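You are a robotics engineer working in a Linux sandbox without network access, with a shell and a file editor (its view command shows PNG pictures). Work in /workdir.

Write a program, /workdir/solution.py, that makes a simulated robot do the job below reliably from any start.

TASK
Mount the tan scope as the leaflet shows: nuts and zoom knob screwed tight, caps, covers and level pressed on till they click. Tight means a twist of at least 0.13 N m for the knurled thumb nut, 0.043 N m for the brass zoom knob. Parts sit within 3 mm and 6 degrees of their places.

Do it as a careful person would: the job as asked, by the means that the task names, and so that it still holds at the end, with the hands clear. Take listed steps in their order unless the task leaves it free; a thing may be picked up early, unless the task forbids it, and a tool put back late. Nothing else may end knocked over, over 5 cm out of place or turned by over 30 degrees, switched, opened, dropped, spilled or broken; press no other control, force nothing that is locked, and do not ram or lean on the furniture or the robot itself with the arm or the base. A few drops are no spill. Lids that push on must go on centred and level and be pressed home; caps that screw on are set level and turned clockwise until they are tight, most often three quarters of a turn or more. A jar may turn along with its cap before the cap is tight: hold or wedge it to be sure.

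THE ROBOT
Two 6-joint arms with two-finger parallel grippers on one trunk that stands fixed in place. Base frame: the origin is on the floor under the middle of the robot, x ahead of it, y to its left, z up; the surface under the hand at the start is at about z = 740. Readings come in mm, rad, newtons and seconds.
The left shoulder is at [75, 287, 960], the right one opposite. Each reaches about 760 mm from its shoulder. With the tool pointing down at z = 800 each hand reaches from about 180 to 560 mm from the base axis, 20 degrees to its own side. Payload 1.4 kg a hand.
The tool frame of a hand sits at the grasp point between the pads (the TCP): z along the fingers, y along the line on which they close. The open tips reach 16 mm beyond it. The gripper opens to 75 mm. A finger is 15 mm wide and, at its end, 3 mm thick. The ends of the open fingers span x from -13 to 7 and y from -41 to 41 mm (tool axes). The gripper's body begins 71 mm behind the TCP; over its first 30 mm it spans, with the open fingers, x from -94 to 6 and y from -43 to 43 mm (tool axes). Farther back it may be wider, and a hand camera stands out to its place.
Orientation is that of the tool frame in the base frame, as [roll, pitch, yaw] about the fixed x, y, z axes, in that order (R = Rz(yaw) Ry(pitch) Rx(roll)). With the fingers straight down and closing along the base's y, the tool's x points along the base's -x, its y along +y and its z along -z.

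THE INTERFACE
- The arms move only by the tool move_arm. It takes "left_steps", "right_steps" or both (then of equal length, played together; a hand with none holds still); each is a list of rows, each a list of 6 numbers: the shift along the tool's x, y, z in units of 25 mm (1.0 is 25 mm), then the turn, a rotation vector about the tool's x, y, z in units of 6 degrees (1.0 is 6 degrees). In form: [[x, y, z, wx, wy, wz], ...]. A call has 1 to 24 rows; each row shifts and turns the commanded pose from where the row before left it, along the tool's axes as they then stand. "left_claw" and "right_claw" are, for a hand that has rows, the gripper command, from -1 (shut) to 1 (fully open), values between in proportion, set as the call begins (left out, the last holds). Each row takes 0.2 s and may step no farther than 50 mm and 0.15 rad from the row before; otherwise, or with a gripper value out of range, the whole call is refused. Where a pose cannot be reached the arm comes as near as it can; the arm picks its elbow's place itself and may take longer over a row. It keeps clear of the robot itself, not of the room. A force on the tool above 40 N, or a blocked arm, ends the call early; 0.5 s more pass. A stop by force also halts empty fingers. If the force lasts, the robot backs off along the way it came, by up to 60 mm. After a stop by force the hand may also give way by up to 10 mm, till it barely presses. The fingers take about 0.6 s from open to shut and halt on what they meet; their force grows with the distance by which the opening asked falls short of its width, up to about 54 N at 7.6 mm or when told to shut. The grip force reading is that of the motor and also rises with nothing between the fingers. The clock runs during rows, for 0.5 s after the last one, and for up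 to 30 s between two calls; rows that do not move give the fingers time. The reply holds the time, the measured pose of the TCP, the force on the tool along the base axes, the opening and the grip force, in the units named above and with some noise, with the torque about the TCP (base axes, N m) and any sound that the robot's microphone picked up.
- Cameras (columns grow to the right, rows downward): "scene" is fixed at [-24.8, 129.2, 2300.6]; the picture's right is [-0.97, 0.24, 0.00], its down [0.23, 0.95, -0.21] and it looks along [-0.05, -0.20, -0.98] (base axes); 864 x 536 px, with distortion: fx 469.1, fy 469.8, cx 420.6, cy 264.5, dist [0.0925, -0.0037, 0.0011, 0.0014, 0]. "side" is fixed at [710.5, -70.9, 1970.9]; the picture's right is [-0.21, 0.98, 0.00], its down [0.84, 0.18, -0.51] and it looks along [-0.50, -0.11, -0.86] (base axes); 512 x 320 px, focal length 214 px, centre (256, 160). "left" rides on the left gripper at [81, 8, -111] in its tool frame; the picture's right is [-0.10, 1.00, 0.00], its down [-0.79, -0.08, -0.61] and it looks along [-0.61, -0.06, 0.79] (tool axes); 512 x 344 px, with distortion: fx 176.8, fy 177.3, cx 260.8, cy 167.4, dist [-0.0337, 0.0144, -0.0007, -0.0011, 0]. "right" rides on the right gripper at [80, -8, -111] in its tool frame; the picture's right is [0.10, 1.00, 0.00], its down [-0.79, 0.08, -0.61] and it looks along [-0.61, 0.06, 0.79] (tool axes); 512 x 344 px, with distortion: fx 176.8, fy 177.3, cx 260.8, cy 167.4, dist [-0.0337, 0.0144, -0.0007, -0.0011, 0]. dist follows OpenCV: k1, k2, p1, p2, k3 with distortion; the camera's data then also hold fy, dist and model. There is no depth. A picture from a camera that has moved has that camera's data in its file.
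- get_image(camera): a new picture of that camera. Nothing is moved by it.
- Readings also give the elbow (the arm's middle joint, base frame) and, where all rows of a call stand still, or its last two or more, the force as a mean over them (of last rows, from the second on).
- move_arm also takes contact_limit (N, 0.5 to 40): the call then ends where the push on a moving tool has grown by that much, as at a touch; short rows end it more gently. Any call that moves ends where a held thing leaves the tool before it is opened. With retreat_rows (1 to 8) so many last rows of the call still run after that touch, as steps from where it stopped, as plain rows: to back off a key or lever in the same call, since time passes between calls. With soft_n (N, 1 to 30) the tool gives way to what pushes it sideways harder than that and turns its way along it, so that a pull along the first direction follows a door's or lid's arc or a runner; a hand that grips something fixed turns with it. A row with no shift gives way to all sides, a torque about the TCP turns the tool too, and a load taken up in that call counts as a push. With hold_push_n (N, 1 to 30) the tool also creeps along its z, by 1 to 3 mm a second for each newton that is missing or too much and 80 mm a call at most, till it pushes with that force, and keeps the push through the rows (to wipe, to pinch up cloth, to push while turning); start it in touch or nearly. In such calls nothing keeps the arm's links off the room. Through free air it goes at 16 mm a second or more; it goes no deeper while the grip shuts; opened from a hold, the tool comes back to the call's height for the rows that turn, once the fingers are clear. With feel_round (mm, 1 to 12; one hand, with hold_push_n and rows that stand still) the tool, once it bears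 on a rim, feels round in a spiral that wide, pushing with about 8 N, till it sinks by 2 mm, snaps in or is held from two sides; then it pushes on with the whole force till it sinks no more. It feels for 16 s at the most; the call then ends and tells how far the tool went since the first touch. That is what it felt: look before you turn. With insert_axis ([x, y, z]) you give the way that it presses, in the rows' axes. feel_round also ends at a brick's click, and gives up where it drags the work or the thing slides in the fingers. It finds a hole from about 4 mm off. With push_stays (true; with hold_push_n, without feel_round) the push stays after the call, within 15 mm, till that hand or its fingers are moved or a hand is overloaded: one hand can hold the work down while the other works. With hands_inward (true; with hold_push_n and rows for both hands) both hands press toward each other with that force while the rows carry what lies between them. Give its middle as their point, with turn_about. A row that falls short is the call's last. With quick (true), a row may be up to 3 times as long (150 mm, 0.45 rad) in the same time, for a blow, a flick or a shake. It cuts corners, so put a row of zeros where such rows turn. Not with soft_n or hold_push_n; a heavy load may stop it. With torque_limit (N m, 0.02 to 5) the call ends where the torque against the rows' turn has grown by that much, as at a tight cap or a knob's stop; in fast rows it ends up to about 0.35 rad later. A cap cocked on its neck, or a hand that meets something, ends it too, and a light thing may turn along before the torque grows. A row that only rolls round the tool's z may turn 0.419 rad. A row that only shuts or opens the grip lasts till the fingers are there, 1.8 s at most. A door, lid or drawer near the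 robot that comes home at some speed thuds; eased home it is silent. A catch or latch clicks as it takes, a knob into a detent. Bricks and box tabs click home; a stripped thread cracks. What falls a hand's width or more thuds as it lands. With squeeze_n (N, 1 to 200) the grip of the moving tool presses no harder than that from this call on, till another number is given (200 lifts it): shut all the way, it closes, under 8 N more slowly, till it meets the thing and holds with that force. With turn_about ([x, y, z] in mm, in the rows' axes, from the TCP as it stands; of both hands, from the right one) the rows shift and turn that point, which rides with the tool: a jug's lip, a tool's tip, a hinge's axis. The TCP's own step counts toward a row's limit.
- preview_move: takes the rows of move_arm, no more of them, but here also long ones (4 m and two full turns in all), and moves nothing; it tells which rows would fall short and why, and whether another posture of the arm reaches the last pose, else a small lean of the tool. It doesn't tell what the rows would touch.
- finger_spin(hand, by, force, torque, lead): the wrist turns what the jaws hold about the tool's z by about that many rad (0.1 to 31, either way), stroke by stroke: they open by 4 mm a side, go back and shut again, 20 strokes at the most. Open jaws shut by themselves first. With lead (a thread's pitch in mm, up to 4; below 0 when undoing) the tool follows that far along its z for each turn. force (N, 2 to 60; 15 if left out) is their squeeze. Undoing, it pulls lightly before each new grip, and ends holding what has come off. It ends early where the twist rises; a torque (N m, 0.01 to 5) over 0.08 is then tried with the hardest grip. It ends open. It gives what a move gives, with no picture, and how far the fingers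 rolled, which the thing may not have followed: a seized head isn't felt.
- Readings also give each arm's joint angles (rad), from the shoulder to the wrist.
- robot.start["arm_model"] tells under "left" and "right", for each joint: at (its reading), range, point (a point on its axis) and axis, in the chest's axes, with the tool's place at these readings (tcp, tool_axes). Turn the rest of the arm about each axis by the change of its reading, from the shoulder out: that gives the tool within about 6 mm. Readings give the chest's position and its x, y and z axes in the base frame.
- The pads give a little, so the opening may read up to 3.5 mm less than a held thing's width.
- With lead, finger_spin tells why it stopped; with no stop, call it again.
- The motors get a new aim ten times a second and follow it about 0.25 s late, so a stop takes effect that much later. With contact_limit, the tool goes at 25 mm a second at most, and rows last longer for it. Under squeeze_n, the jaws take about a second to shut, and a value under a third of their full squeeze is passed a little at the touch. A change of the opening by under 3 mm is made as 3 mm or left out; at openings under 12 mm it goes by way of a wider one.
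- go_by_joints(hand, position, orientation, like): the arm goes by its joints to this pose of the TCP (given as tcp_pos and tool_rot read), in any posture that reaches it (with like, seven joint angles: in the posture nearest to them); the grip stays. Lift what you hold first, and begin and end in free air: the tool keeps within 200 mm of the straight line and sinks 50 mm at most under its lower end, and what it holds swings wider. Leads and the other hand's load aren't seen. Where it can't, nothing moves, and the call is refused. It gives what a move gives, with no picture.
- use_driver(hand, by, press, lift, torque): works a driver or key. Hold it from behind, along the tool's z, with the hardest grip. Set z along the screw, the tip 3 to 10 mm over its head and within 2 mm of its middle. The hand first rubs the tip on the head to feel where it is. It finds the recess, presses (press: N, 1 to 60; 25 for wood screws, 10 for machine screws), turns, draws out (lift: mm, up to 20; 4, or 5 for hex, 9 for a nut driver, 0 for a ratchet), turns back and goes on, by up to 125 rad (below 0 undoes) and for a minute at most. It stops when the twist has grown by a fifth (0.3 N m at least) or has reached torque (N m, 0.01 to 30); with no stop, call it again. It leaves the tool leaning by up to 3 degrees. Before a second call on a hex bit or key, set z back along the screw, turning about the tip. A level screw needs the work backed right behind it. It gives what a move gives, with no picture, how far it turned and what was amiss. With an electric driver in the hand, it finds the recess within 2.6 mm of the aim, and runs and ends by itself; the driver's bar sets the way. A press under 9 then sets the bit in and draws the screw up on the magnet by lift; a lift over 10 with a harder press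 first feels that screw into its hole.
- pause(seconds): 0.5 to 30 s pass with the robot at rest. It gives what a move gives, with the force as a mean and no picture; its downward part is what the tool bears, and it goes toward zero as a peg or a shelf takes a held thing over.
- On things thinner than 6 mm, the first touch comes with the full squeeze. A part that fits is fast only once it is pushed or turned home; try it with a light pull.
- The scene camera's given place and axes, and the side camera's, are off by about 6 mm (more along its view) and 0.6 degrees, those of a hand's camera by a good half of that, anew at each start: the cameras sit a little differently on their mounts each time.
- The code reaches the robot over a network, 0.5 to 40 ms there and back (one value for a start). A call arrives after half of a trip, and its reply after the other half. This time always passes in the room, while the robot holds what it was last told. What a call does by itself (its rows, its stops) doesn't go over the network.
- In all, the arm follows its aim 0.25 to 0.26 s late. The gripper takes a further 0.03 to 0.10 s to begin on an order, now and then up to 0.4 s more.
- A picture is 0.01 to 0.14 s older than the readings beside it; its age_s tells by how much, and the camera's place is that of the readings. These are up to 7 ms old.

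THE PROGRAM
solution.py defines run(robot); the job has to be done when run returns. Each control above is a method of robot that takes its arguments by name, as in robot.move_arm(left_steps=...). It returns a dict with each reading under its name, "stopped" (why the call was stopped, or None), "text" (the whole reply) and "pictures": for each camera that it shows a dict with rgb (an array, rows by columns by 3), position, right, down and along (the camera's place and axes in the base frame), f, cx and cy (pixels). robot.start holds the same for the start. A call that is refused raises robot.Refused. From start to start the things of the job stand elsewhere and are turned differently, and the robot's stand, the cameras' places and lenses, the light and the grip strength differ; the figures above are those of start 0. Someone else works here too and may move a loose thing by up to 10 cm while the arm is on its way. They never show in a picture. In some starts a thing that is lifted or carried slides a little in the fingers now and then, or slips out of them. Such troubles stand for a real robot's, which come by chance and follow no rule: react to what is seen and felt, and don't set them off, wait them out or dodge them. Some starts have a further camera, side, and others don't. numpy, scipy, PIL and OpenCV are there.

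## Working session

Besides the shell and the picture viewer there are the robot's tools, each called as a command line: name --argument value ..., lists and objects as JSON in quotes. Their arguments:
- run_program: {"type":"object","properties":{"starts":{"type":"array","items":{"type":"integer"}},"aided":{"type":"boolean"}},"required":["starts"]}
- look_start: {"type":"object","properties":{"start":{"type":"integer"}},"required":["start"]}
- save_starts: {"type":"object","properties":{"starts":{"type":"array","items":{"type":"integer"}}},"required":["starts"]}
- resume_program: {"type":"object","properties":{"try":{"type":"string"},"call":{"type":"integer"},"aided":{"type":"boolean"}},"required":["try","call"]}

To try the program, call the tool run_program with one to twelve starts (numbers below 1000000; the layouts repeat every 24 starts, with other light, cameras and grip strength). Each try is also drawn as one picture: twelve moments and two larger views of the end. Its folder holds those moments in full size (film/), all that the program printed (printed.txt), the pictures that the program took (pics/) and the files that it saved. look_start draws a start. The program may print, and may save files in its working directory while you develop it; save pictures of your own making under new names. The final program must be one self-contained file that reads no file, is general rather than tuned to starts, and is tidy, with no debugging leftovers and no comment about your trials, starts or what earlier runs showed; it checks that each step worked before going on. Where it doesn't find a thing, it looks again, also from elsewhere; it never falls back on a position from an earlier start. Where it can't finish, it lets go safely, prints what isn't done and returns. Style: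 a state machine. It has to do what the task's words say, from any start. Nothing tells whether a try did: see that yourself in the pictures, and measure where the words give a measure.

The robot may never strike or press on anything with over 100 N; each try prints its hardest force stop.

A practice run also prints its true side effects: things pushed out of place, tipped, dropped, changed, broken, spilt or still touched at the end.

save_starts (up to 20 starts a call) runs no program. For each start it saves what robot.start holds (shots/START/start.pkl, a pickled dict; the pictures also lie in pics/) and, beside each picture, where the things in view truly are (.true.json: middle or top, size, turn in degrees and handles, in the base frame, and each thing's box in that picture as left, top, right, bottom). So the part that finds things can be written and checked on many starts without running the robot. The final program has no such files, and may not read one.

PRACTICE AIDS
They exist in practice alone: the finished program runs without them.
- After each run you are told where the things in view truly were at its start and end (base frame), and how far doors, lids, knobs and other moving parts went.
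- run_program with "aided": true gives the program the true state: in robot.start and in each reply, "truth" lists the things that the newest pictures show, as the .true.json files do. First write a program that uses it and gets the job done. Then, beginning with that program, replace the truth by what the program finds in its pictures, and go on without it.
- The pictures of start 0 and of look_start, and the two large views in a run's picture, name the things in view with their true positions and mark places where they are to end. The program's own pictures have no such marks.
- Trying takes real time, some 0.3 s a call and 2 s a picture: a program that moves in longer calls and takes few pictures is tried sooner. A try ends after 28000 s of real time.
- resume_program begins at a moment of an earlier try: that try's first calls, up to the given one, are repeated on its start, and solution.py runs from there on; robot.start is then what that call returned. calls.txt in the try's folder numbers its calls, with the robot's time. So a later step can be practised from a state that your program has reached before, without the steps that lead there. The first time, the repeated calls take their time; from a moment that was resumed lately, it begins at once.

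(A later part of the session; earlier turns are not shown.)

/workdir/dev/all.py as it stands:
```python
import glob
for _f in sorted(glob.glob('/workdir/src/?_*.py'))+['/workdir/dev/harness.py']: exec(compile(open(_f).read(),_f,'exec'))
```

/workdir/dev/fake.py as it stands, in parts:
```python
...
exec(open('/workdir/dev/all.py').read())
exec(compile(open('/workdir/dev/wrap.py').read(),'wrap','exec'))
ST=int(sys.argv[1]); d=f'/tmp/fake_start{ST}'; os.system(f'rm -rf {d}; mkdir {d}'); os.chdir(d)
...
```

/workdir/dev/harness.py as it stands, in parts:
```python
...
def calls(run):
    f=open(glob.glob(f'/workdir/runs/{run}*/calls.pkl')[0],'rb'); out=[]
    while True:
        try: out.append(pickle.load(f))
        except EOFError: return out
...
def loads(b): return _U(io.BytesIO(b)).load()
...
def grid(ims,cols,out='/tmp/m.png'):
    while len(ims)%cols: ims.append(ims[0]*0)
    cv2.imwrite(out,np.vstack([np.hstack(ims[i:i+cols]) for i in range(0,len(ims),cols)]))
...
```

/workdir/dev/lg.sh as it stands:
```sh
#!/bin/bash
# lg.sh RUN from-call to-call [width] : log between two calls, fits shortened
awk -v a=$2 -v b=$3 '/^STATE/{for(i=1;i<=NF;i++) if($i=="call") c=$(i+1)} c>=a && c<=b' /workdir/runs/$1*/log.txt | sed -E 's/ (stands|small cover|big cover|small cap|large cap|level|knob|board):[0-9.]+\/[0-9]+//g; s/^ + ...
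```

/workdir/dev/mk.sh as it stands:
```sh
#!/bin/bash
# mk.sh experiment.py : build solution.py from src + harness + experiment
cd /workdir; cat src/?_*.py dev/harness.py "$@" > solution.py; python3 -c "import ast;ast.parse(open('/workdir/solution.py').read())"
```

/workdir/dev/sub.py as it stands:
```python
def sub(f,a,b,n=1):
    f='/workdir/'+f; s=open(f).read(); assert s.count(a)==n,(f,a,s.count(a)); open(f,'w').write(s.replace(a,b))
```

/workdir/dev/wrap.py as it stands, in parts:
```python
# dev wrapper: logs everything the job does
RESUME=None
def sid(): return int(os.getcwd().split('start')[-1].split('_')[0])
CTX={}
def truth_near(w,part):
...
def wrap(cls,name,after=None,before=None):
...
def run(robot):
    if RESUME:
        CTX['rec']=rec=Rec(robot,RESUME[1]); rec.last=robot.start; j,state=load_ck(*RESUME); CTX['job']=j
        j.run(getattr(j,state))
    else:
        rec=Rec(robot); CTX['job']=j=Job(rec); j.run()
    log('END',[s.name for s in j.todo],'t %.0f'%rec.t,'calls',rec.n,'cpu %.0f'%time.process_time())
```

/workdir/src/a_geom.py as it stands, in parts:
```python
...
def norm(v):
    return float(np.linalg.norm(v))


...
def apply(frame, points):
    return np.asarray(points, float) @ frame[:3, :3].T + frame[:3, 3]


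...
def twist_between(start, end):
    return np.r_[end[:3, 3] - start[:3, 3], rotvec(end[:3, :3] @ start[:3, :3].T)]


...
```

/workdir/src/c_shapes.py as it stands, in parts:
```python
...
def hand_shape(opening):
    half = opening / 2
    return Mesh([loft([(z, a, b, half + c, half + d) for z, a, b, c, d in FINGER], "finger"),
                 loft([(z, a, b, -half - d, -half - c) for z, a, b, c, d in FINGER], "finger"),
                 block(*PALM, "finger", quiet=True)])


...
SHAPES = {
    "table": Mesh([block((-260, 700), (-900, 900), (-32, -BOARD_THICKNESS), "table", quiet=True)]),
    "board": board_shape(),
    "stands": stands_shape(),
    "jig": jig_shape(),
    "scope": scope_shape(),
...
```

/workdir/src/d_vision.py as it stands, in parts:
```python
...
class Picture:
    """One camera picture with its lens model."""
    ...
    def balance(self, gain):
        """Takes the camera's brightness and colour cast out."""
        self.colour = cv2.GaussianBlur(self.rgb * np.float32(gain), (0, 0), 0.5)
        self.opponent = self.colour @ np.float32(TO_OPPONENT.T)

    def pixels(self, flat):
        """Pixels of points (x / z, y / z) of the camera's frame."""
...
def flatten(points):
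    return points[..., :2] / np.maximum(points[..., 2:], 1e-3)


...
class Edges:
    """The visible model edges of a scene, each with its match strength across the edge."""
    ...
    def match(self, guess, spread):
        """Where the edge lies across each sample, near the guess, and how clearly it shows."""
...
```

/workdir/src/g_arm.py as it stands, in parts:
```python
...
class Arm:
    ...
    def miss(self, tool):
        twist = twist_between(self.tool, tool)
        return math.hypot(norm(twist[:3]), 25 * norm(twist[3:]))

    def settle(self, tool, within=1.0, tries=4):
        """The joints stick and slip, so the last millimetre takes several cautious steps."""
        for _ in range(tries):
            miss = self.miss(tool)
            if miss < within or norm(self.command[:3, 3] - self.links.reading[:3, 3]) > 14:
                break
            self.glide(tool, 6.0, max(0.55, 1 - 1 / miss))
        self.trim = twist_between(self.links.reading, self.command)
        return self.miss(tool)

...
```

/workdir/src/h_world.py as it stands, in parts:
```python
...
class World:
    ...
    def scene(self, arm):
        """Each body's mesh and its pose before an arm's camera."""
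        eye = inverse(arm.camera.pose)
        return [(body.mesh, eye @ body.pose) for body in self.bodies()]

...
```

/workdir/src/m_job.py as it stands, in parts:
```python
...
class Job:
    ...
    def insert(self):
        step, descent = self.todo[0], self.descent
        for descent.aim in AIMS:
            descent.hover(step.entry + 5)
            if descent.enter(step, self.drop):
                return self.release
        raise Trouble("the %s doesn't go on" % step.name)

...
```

```bash
cd /workdir; dev/lg.sh 023_start8 110 120 230 | head -60
```

```text
STATE grasp far right nut call 110 t 143 cpu 32
 settle 2.0 in 1 trim [-0.1 -0.5 -0.2|-0.2 0.0 0.3]
 look 112 left [-1.2 -1.2 -0.1|-0.0 -0.1 0.0] jig:0.47/99 scope:0.68/132 plain strap:0.59/31 nut:0.38/58 hand:0.77/84 jig [1.1 -0.1 0.1|0.1 -0.0 0.0] 0.2s
 settle 0.9 in 1 trim [-0.2 -1.0 -0.5|-0.3 -0.1 -0.2]
 fingers 115 0 -> 19.2 55.4
 look 117 left [-0.4 0.3 -0.6|0.0 -0.2 0.0] jig:0.45/93 scope:0.68/141 plain strap:0.48/24 nut:0.48/44 jig [1.2 -0.2 0.1|0.1 0.0 0.0] 0.2s
 held [-0.6 -0.1 0.8|-0.0 0.7 -0.0] bel [154.7   3.5  31.7] true [155   5  36] y-47 t90
STATE carry far right nut call 117 t 148 cpu 32
 look 120 left [-0.0 0.4 -0.3|0.2 0.1 -0.3] jig:0.37/111 scope:0.29/346 red strap:0.67/61 plain strap:0.48/60 nut:0.36/15 jig [1.3 -0.2 0.2|0.0 -0.0 0.0] 0.2s
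 held [-0.6 -0.1 0.9|-0.0 1.1 -0.0] bel [ 31.4 -53.2 105.2] true [ 25 -53 103] y167 t4
STATE insert far right nut call 120 t 156 cpu 33
 settle 1.2 in 4 trim [-0.2 0.7 2.9|-0.6 -0.2 -0.0]
 look 125 left [0.8 0.9 1.5|-0.0 -0.1 -0.2] jig:0.35/173 scope:0.33/285 red strap:0.35/61 plain strap:0.50/51 jig [1.3 -0.3 0.2|0.0 -0.0 0.0] 0.2s
 held [-0.6 -0.1 0.9|-0.0 1.1 -0.0] bel [ 31.  -51.9  95.2] true [ 25 -51  93] y167 t3
 settle 0.5 in 4 trim [-0.4 -1.0 1.6|-0.5 -0.2 -0.0]
 cmd 130 h 12.5 f 0 off [-0.3 -0.2 12.5] rot [ 0.1  0.  -0. ] F [-1.  1.  1.] bel [ 30.  -52.5  93.1] true [ 25 -52  93] y167 t3
 cmd 131 h 10.2 f 0 off [-0.5 -0.1 10.2] rot [0.2 0.1 0.1] F [-2.  1.  1.] bel [ 29.8 -52.4  90.8] true [ 24 -52  90] y167 t3
 cmd 132 h 8.0 f 0 off [ 0.2 -1.   9.3] rot [-0.2 -0.2 -0.1] F [-1.  2.  1.] bel [ 30.5 -53.3  89.9] true [ 25 -53  90] y167 t3
 cmd 133 h 5.7 f 0 off [ 0.7 -1.3  9.2] rot [-0.6 -0.5  0.1] F [-0.  1.  2.] bel [ 31.  -53.6  89.8] true [ 26 -53  90] y167 t2
 cmd 134 h 3.5 f 0 off [ 1.1 -1.6  9.2] rot [-1.  -0.8  0.2] F [-2.  0.  3.] bel [ 31.4 -53.9  89.7] true [ 26 -53  90] y168 t2
 cmd 135 h 8.2 f 5 off [ 0.2 -1.8  9. ] rot [-0.9 -0.1  0. ] F [ 2. -0.  1.] bel [ 30.5 -54.1  89.6] true [ 25 -53  90] y167 t3
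 cmd 136 h 8.0 f 0 off [ 1.2 -3.1 10. ] rot [-0.6 -0.2  0.2] F [0. 1. 1.] bel [ 31.5 -55.4  90.6] true [ 26 -54  90] y168 t3
 look 137 left [0.7 0.2 1.6|-0.2 -0.3 -0.2] jig:0.38/136 scope:0.36/274 red strap:0.33/46 plain strap:0.58/30 jig [1.3 -0.3 0.2|0.1 -0.0 0.0] 0.2s
 held [-0.6 -0.1 0.9|-0.0 1.1 -0.0] bel [ 32.2 -55.3  92.3] true [ 26 -54  90] y168 t3
 cmd 138 h 12.9 f 0 off [ 0.6 -2.7 12.8] rot [-0.4 -0.3  0. ] F [ 1. -1. -1.] bel [ 30.9 -55.1  93.4] true [ 26 -55  93] y168 t3
 cmd 139 h 14.2 f 0 off [ 0.3 -2.3 13.9] rot [-0.3 -0.2  0. ] F [ 2. -1. -3.] bel [ 30.6 -54.7  94.5] true [ 25 -54  94] y168 t3
 ENTER far right nut False aim [0. 0.] h 13.9
 settle 1.2 in 1 trim [0.5 0.2 2.2|-0.2 -0.2 -0.0]
 look 141 left [0.6 -0.5 1.6|-0.0 0.0 -0.1] jig:0.31/160 scope:0.33/285 red strap:0.39/58 plain strap:0.51/45 jig [1.3 -0.3 0.2|0.1 -0.0 0.0] 0.2s
 held [-0.6 -0.1 0.9|-0.0 1.1 -0.0] bel [ 30.1 -53.7  96.1] true [ 24 -53  94] y167 t3
 settle 1.0 in 1 trim [-0.1 0.4 1.6|-0.1 -0.3 -0.1]
 look 143 left [0.4 -0.4 1.7|-0.1 -0.0 -0.2] jig:0.31/161 scope:0.33/285 red strap:0.38/61 plain strap:0.54/43 jig [1.3 -0.3 0.2|0.1 -0.0 -0.0] 0.2s
 held [-0.6 -0.1 0.9|-0.0 1.1 -0.0] bel [ 30.3 -53.7  96.2] true [ 24 -53  94] y167 t3
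 settle 1.0 in 1 trim [-0.3 0.3 1.0|-0.2 -0.4 -0.1]
 look 145 left [0.4 -0.3 1.6|-0.1 0.0 -0.2] jig:0.34/146 scope:0.33/285 red strap:0.37/60 plain strap:0.53/43 jig [1.3 -0.3 0.2|0.1 -0.0 -0.0] 0.2s
 held [-0.6 -0.1 0.9|-0.0 1.1 -0.0] bel [ 30.1 -53.4  95.9] true [ 24 -53  94] y167 t3
 settle 0.3 in 2 trim [-0.5 -0.1 0.4|0.1 -0.2 -0.3]
 cmd 148 h 11.6 f 0 off [-0.1  0.1 11.2] rot [ 0.1  0.2 -0.3] F [ 0. -1. -1.] bel [ 30.2 -52.2  91.7] true [ 25 -52  91] y167 t3
 cmd 149 h 9.1 f 0 off [ 0.5 -1.   9.5] rot [-0.2 -0.4  0.2] F [-1.  0.  2.] bel [ 30.7 -53.4  90. ] true [ 26 -52  90] y167 t3
 cmd 150 h 6.6 f 0 off [ 1.4 -1.3  9.3] rot [-0.6 -0.8  0.3] F [-0.  1.  3.] bel [ 31.7 -53.6  89.9] true [ 27 -52  90] y168 t2
 cmd 151 h 4.1 f 0 off [ 1.5 -1.5  9.1] rot [-1.1 -1.2  0.4] F [0. 1. 4.] bel [ 31.8 -53.9  89.7] true [ 27 -52  90] y168 t2
 cmd 152 h 1.7 f 0 off [ 2.  -1.9  9.1] rot [-1.5 -1.5  0.7] F [ 0. -1.  3.] bel [ 32.3 -54.3  89.6] true [ 28 -52  90] y168 t2
 cmd 153 h 8.1 f 5 off [ 0.2 -1.6  8.7] rot [-0.8 -0.5 -0.2] F [ 2. -0.  2.] bel [ 30.5 -54.   89.3] true [ 26 -52  90] y167 t3
 cmd 154 h 7.7 f 0 off [ 1.3 -1.7 10. ] rot [-0.6 -0.6  0.2] F [ 1. -1. -1.] bel [ 31.6 -54.1  90.6] true [ 26 -53  90] y168 t3
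 look 155 left [0.4 0.7 1.3|-0.1 -0.2 -0.2] jig:0.37/130 scope:0.37/266 red strap:0.32/46 plain strap:0.54/34 jig [1.3 -0.4 0.2|0.1 -0.0 -0.1] 0.2s
 held [-0.6 -0.1 0.9|-0.0 1.1 -0.0] bel [ 32.  -53.5  91.9] true [ 26 -53  90] y168 t3
 cmd 156 h 12.8 f 0 off [ 0.4 -0.4 12.5] rot [ 0.2 -0.3  0.1] F [ 1. -0. -3.] bel [ 30.6 -53.   93. ] true [ 26 -52  92] y168 t3
 cmd 157 h 14.2 f 0 off [-0.5 -1.  13.2] rot [ 0.3 -0.2  0. ] F [ 0.  0. -1.] bel [ 29.7 -53.5  93.7] true [ 25 -52  93] y167 t3
 ENTER far right nut False aim [0. 0.] h 13.2
 settle 1.1 in 1 trim [0.1 -1.0 1.4|-0.4 0.1 -0.1]
 look 159 left [1.0 0.0 1.9|-0.1 0.1 -0.1] jig:0.32/155 scope:0.33/289 red strap:0.36/62 plain strap:0.52/49 jig [1.3 -0.4 0.2|0.1 -0.0 -0.1] 0.2s
 held [-0.6 -0.1 0.9|-0.0 1.1 -0.0] bel [ 30.8 -53.2  96.6] true [ 25 -52  94] y167 t3
 settle 0.4 in 1 trim [-0.7 -1.1 0.6|-0.4 0.1 -0.1]
 look 161 left [0.7 -0.5 1.7|-0.1 -0.0 -0.2] jig:0.32/161 scope:0.33/285 red strap:0.37/60 plain strap:0.55/42 jig [1.2 -0.4 0.2|0.1 0.0 -0.1] 0.2s
 held [-0.6 -0.1 0.9|-0.0 1.1 -0.0] bel [ 30.6 -52.9  96.3] true [ 25 -52  94] y167 t3
 settle 1.1 in 3 trim [-1.0 -0.5 1.9|-0.4 -0.0 0.1]
 look 165 left [0.4 -0.1 1.2|-0.0 0.0 -0.2] jig:0.36/133 scope:0.34/288 red strap:0.37/59 plain strap:0.59/36 jig [1.2 -0.4 0.2|0.1 -0.0 -0.1] 0.2s
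 held [-0.6 -0.1 0.9|-0.0 1.1 -0.0] bel [ 30.5 -53.   95.8] true [ 25 -52  93] y167 t3
 settle 0.3 in 4 trim [-0.3 -1.3 2.5|-0.2 -0.1 -0.1]
 cmd 170 h 11.6 f 0 off [-0.8 -0.6 12.7] rot [-0.2 -0.   0.3] F [-2.  1.  2.] bel [ 29.3 -53.2  93.2] true [ 25 -52  93] y168 t3
```

```bash
cd /workdir; cat > dev/ovv.py <<'E'
# overlay viewer: ovv.py RUN n[,n..] [kind-to-zoom] [half] [scale]
exec(open('/workdir/dev/all.py').read())
def load_view(run,n):
    d=glob.glob(f'/workdir/runs/{run}*')[0]; f=glob.glob(f'{d}/v_{n:04d}_*.pkl')[0]; side=f[:-4].split('_')[-1]
    bodies,openings,gain=loads(open(f,'rb').read())
    if run not in _C: _C[run]={c[0]:c for c in calls(run) if c[1]=='get_image'}
    data=dict(_C[run][n][3]['pictures'][side]); 
    p=glob.glob(f'{d}/pics/{n:03d}_{side}.png') or glob.glob(f'{d}/pics/{n-min(_C[run])+1:03d}_{side}.png')
    data['rgb']=cv2.imread(p[0])[...,::-1]
    pic=Picture(data); pic.balance(gain if gain is not None else np.ones(3))
    k=iter(openings); scene=[(hand_shape(round(next(k),1)) if kind=='hand' else SHAPES[kind],fr) for kind,fr in bodies]
    return pic,scene,[b[0] for b in bodies]
_C={}
def draw(pic,scene,kinds,focus=None,half=40,sc=5,g=.6,marks=True):
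    if focus is None: crop=(0,0,512,344)
    else:
        i=focus if isinstance(focus,int) else min((i for i,k in enumerate(kinds) if k==focus),key=lambda i:norm(scene[i][1][:3,3]-(0,-20,130)))
        c=pic.pixels(flatten(apply(scene[i][1],scene[i][0].centre))).round().astype(int); c=np.clip(c,half,(512-half,344-half)); crop=(c[0]-half,c[1]-half,c[0]+half,c[1]+half)
    im=(255*(pic.rgb[crop[1]:crop[3],crop[0]:crop[2],::-1]/255)**g).astype(np.uint8); im=cv2.resize(im,None,fx=sc,fy=sc,interpolation=cv2.INTER_CUBIC)
    E=Edges(pic,scene,[i for i,k in enumerate(kinds) if k!='table'],3,1.5 if sc>2 else 2.5)
    if len(E.flat) and marks:
        m,c=E.match(np.zeros(len(E.flat)),1.5)
        for p,cc,mm in zip((pic.pixels(E.flat)-crop[:2]+.5)*sc-.5,c,m): cv2.circle(im,(int(round(p[0])),int(round(p[1]))),0 if sc<4 else 1,(0,255,0) if cc>.3 and abs(mm)<.7 else (0,0,255),-1)
    return im[::-1,::-1].copy()
if __name__=='__main__':
    run=sys.argv[1]; ns=[int(x) for x in sys.argv[2].split(',')]; focus=sys.argv[3] if len(sys.argv)>3 and sys.argv[3]!='-' else None
    half=int(sys.argv[4]) if len(sys.argv)>4 else 40; sc=int(sys.argv[5]) if len(sys.argv)>5 else (5 if focus else 2)
    ims=[draw(*load_view(run,n),focus,half,sc) for n in ns]
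    grid(ims,min(len(ims),max(1,1300//ims[0].shape[1])))
E
ls runs/023_start8/v_* | sed 's/.*v_//' | tr '\n' ' ' | cut -c1-900
```

```text
0000_left.pkl 0000_right.pkl 0003_left.pkl 0005_left.pkl 0008_right.pkl 0010_right.pkl 0013_left.pkl 0015_left.pkl 0020_left.pkl 0022_left.pkl 0024_left.pkl 0046_left.pkl 0049_right.pkl 0051_right.pkl 0055_right.pkl 0057_right.pkl 0060_right.pkl 0076_right.pkl 0079_left.pkl 0081_left.pkl 0085_left.pkl 0087_left.pkl 0089_left.pkl 0101_left.pkl 0105_left.pkl 0108_left.pkl 0110_left.pkl 0112_left.pkl 0117_left.pkl 0120_left.pkl 0125_left.pkl 0137_left.pkl 0141_left.pkl 0143_left.pkl 0145_left.pkl 0155_left.pkl 0159_left.pkl 0161_left.pkl 0165_left.pkl 0177_left.pkl 0180_left.pkl 0183_left.pkl 0186_left.pkl 0199_left.pkl 0205_left.pkl 0207_left.pkl 0210_left.pkl 0223_left.pkl 0229_left.pkl 0231_left.pkl 0233_left.pkl 0248_left.pkl 0250_left.pkl 0252_left.pkl 0266_left.pkl 0268_left.pkl 0270_left.pkl 0277_left.pkl 0279_left.pkl 0281_left.pkl 0290_left.pkl 0292_left.pkl 0294_left.pkl 0302_left
```

```bash
cd /workdir; export OMP_NUM_THREADS=1; python3 dev/ovv.py 023_start8 110,112,117,120,125,137 nut 50 4
```

```text
Traceback (most recent call last):
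  File "/workdir/dev/ovv.py", line 28, in <module>
    ims=[draw(*load_view(run,n),focus,half,sc) for n in ns]
               ~~~~~~~~~^^^^^^^
  File "/workdir/dev/ovv.py", line 9, in load_view
    data['rgb']=cv2.imread(p[0])[...,::-1]
                           ~^^^
IndexError: list index out of range
```

View /tmp/m.png

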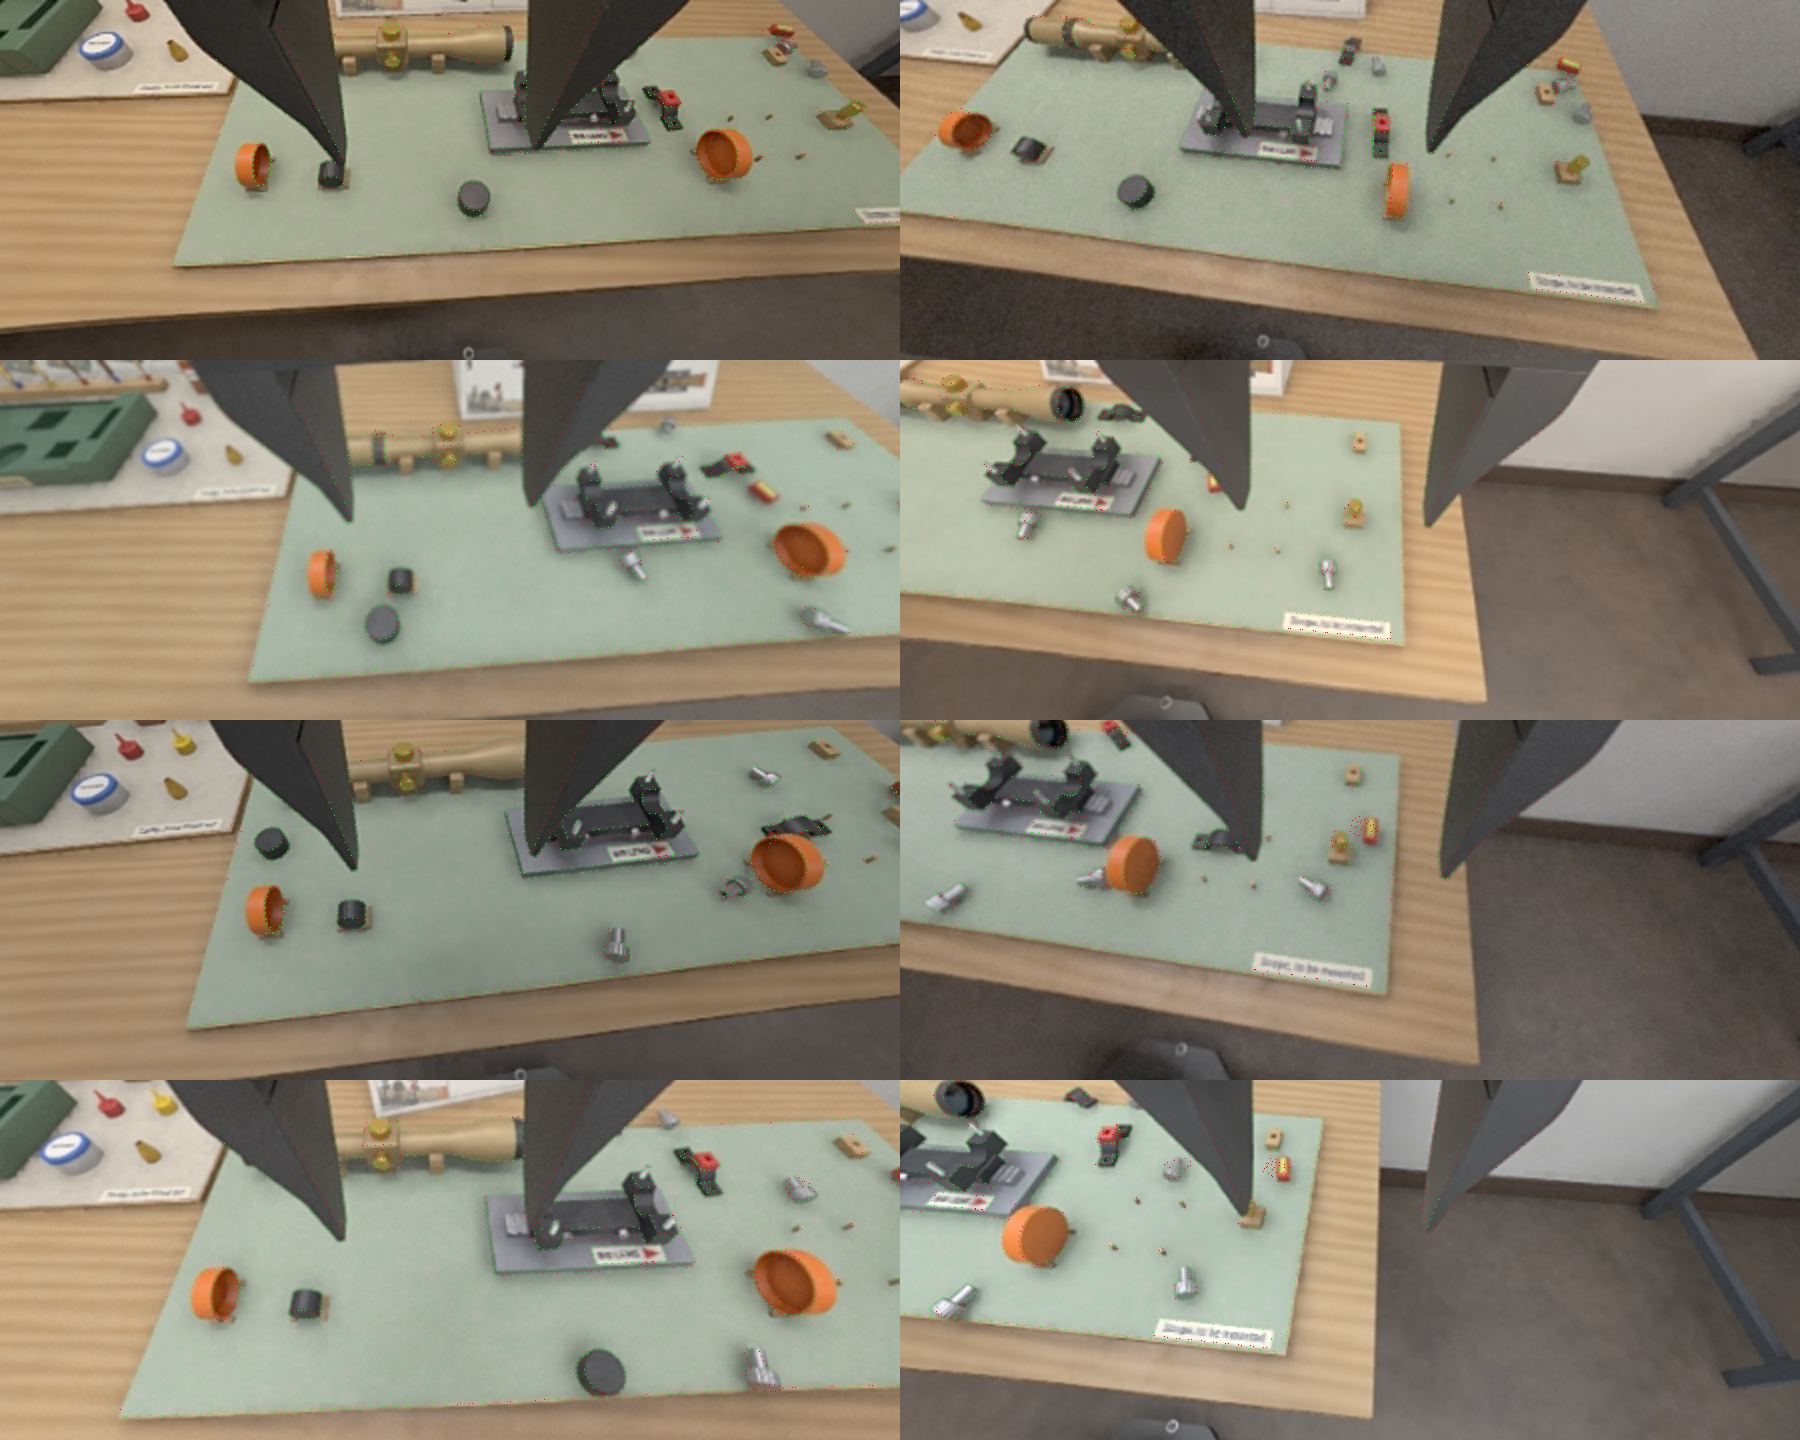

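```bash
cd /workdir; ls runs/023_start8/pics | head -30 | tr '\n' ' '; ls runs/023_start8/pics | wc -l; ls runs/023_start8/pics | tail -5; head -12 runs/023_start8/calls.txt; ls runs/023_start8 | grep -v -E "^(v_|ck_)"
```

```text
000_left.json 000_left.png 000_right.json 000_right.png 000_scene.json 000_scene.png 000_side.json 000_side.png 003_left.json 003_left.png 006_left.json 006_left.png 010_right.json 010_right.png 012_right.json 012_right.png 016_left.json 016_left.png 019_left.json 019_left.png 024_left.json 024_left.png 027_left.json 027_left.png 029_left.json 029_left.png 054_left.json 054_left.png 058_right.json 058_right.png 154
368_left.png
371_left.json
371_left.png
373_left.json
373_left.png
1 2.1 s move_arm
2 4.2 s move_arm
3 4.2 s get_image
4 6.2 s move_arm
5 6.2 s get_image
6 9.0 s move_arm
7 11.9 s move_arm
8 11.9 s get_image
9 13.9 s move_arm
10 13.9 s get_image
11 33.3 s move_arm
12 37.4 s move_arm
calls.pkl
calls.txt
film
film.png
log.txt
pics
printed.txt
solution.py
```

```bash
cd /workdir; export OMP_NUM_THREADS=1; python3 - <<'E'
import sys; sys.path.insert(0,'dev')
from sub import sub
sub('dev/ovv.py',"""    p=glob.glob(f'{d}/pics/{n:03d}_{side}.png') or glob.glob(f'{d}/pics/{n-min(_C[run])+1:03d}_{side}.png')
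    data['rgb']=cv2.imread(p[0])[...,::-1]""","""    ps=sorted((p for p in glob.glob(f'{d}/pics/*.png') if not os.path.basename(p).startswith('000')),key=lambda p:int(os.path.basename(p).split('_')[0]))
    p=ps[sorted(_C[run]).index(n)+len(ps)-len(_C[run])]; assert side in p
    data['rgb']=cv2.imread(p)[...,::-1]""")
E
python3 dev/ovv.py 023_start8 110,112,117,120,125,137 nut 50 4
```

```text
(no output)
```

View /tmp/m.png

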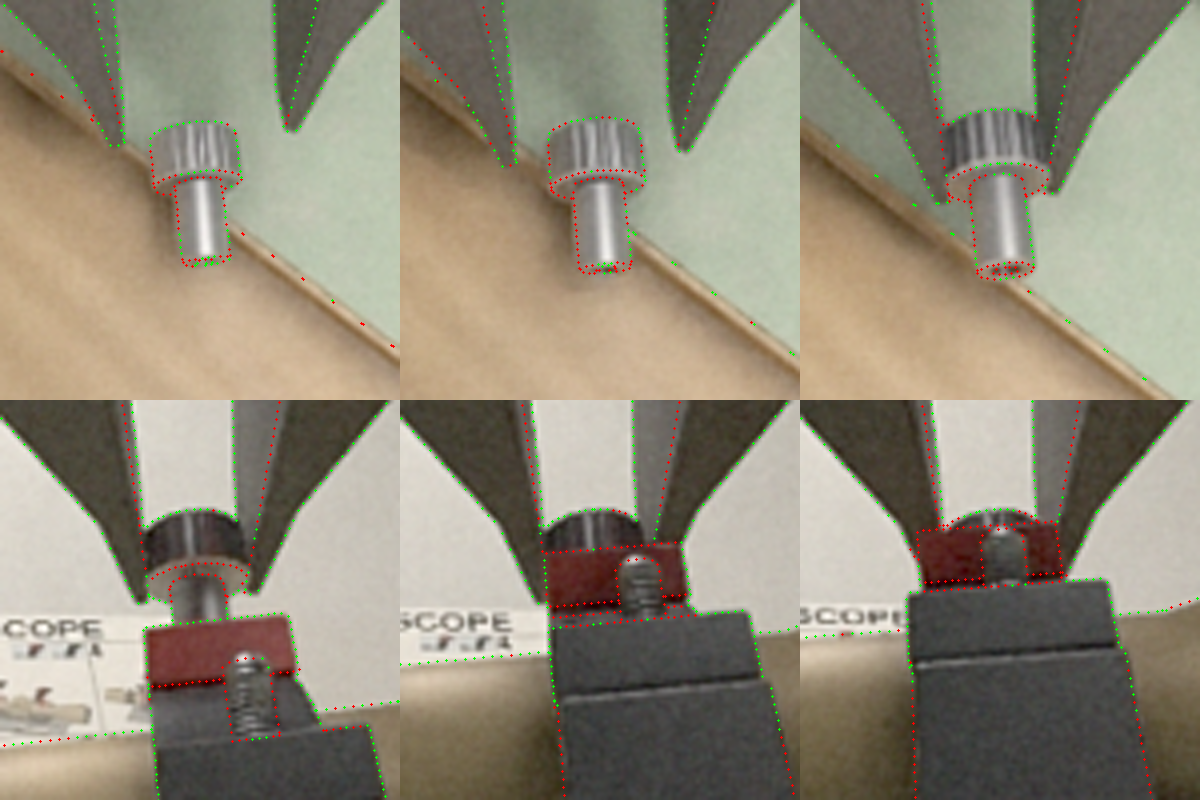

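```bash
cd /workdir; grep -E "^STATE choose|tightened|TROUBLE" runs/023_start1/log.txt | cut -c1-150 | head -24; ls runs/023_start1/ck_* | sed 's/.*ck_//' | tr '\n' ' '
```

```text
STATE choose scope call 9 t 12 cpu 16
STATE choose red strap call 55 t 79 cpu 28
STATE choose plain strap call 83 t 110 cpu 30
STATE choose far right nut call 109 t 135 cpu 32
  tightened [ 0.  -0.1 -0.9] bel [ 28.7 -52.9  80.1] true [ 29 -52  80] y169 t0
STATE choose far left nut call 300 t 404 cpu 38
  tightened [-0.1  0.1 -0.2] bel [28.9 51.  80.8] true [29 52 80] y123 t0
STATE choose near right nut call 406 t 581 cpu 42
STATE choose near right nut call 435 t 616 cpu 45
  tightened [ 0.  -0.1 -0.2] bel [-30.1 -52.5  80.9] true [-30 -52  80] y139 t0
STATE choose near left nut call 587 t 848 cpu 50
STATE choose near left nut call 589 t 853 cpu 52
STATE choose near left nut call 591 t 856 cpu 52
TROUBLE choose no way to take the nut to its place
STATE choose near left nut call 594 t 859 cpu 53
TROUBLE choose no way to take the nut to its place
STATE choose near left nut call 597 t 862 cpu 54
TROUBLE choose no way to take the nut to its place
STATE choose near left nut call 600 t 865 cpu 54
TROUBLE choose no way to take the nut to its place
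STATE choose near left nut call 603 t 868 cpu 55
TROUBLE choose no way to take the nut to its place
STATE choose near left nut call 606 t 871 cpu 56
TROUBLE choose no way to take the nut to its place
0009_choose.pkl 0022_carry.pkl 0024_insert.pkl 0055_choose.pkl 0067_carry.pkl 0069_insert.pkl 0083_choose.pkl 0094_carry.pkl 0096_insert.pkl 0109_choose.pkl 0121_carry.pkl 0123_insert.pkl 0140_tighten.pkl 0300_choose.pkl 0309_carry.pkl 0311_insert.pkl 0332_tighten.pkl 0406_choose.pkl 0435_choose.pkl 0444_carry.pkl 0446_insert.pkl 0463_tighten.pkl 0587_choose.pkl 0589_choose.pkl 0589_search.pkl 0591_choose.pkl 0594_choose.pkl 0597_choose.pkl 0600_choose.pkl 0603_choose.pkl 0606_choose.pkl 0609_choose.pkl 0612_choose.pkl 
```

```bash
cd /workdir; python3 - <<'E'
import sys; sys.path.insert(0,'dev')
from sub import sub
sub('dev/wrap.py',"CTX['job']=j\n        j.run(getattr(j,state))","CTX['job']=j\n        j.run(getattr(j,HOOK(j) or state))")
sub('dev/wrap.py',"RESUME=None\n","RESUME=None\ndef HOOK(j): pass\n")
sub('src/g_arm.py',"""        self.trim = twist_between(self.links.reading, self.command)
        return self.miss(tool)""","""        if self.miss(tool) < 4:
            self.trim = twist_between(self.links.reading, self.command)
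        return self.miss(tool)""")
E
cat > dev/cfg.py <<'E'
RESUME=('023_start1',587)
def HOOK(j): j.todo.pop(0)
E
dev/mk.sh dev/wrap.py dev/cfg.py
```

```text
(no output)
```

resume_program --try "023_start1" --call 587 --aided true

```text
start 1: the program ran to its end; ended at 1363 s after 345 calls; force stops 0; side effects: none; picture: runs/024_start1/film.png
truly, at the start (base frame, mm): tan scope middle [540.0, 135.0, 789.0], turned -90.0 degrees; plain ring strap middle [553.0, -84.0, 762.0], turned -178.0 degrees; ring strap with red seat middle [491.0, -254.0, 765.0], turned 4.0 degrees; knurled thumb nut middle [357.0, -60.0, 762.0], turned 103.0 degrees; knurled thumb nut middle [287.0, -225.0, 762.0], turned -31.0 degrees; knurled thumb nut middle [335.0, -427.0, 762.0], turned 100.0 degrees; knurled thumb nut middle [574.0, -206.0, 762.0], turned 53.0 degrees; red spirit level middle [443.0, -267.0, 761.0], turned -73.0 degrees; brass zoom knob middle [410.0, -450.0, 776.0], turned -90.0 degrees; large turret cap middle [317.0, 219.0, 762.0], turned 180.0 degrees; small turret cap middle [360.0, 201.0, 766.0], turned -90.0 degrees; big lens cover middle [356.0, -244.0, 781.0], turned 0.0 degrees; small lens cover middle [371.0, 284.0, 775.0], turned 0.0 degrees; scope mount jig middle [430.0, -80.0, 789.0], turned -90.0 degrees; green work board middle [430.0, -80.0, 761.0], turned -90.0 degrees
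truly, at the end (base frame, mm): tan scope middle [429.0, -94.0, 815.0], turned -90.0 degrees; plain ring strap middle [429.0, -32.0, 821.0], turned 90.0 degrees; ring strap with red seat middle [429.0, -136.0, 824.0], turned 90.0 degrees; knurled thumb nut middle [400.0, -136.0, 832.0], turned 139.0 degrees; knurled thumb nut middle [458.0, -136.0, 832.0], turned 169.0 degrees; knurled thumb nut middle [458.0, -32.0, 832.0], turned 123.0 degrees; knurled thumb nut middle [574.0, -206.0, 762.0], turned 53.0 degrees; red spirit level middle [443.0, -267.0, 761.0], turned -73.0 degrees; brass zoom knob middle [429.0, -2.0, 852.0], turned -40.0 degrees; large turret cap middle [429.0, -94.0, 841.0], turned -158.0 degrees; small turret cap middle [400.0, -94.0, 811.0], turned -90.0 degrees; big lens cover middle [429.0, -254.0, 811.0], turned 0.0 degrees; small lens cover middle [429.0, 66.0, 811.0], turned 0.0 degrees; brass rod guide middle [565.0, 445.0, 767.0], turned -90.0 degrees; patch tin middle [565.0, 540.0, 767.0], turned -90.0 degrees
Trouble: the level doesn't stay in sight
Not done: level
```

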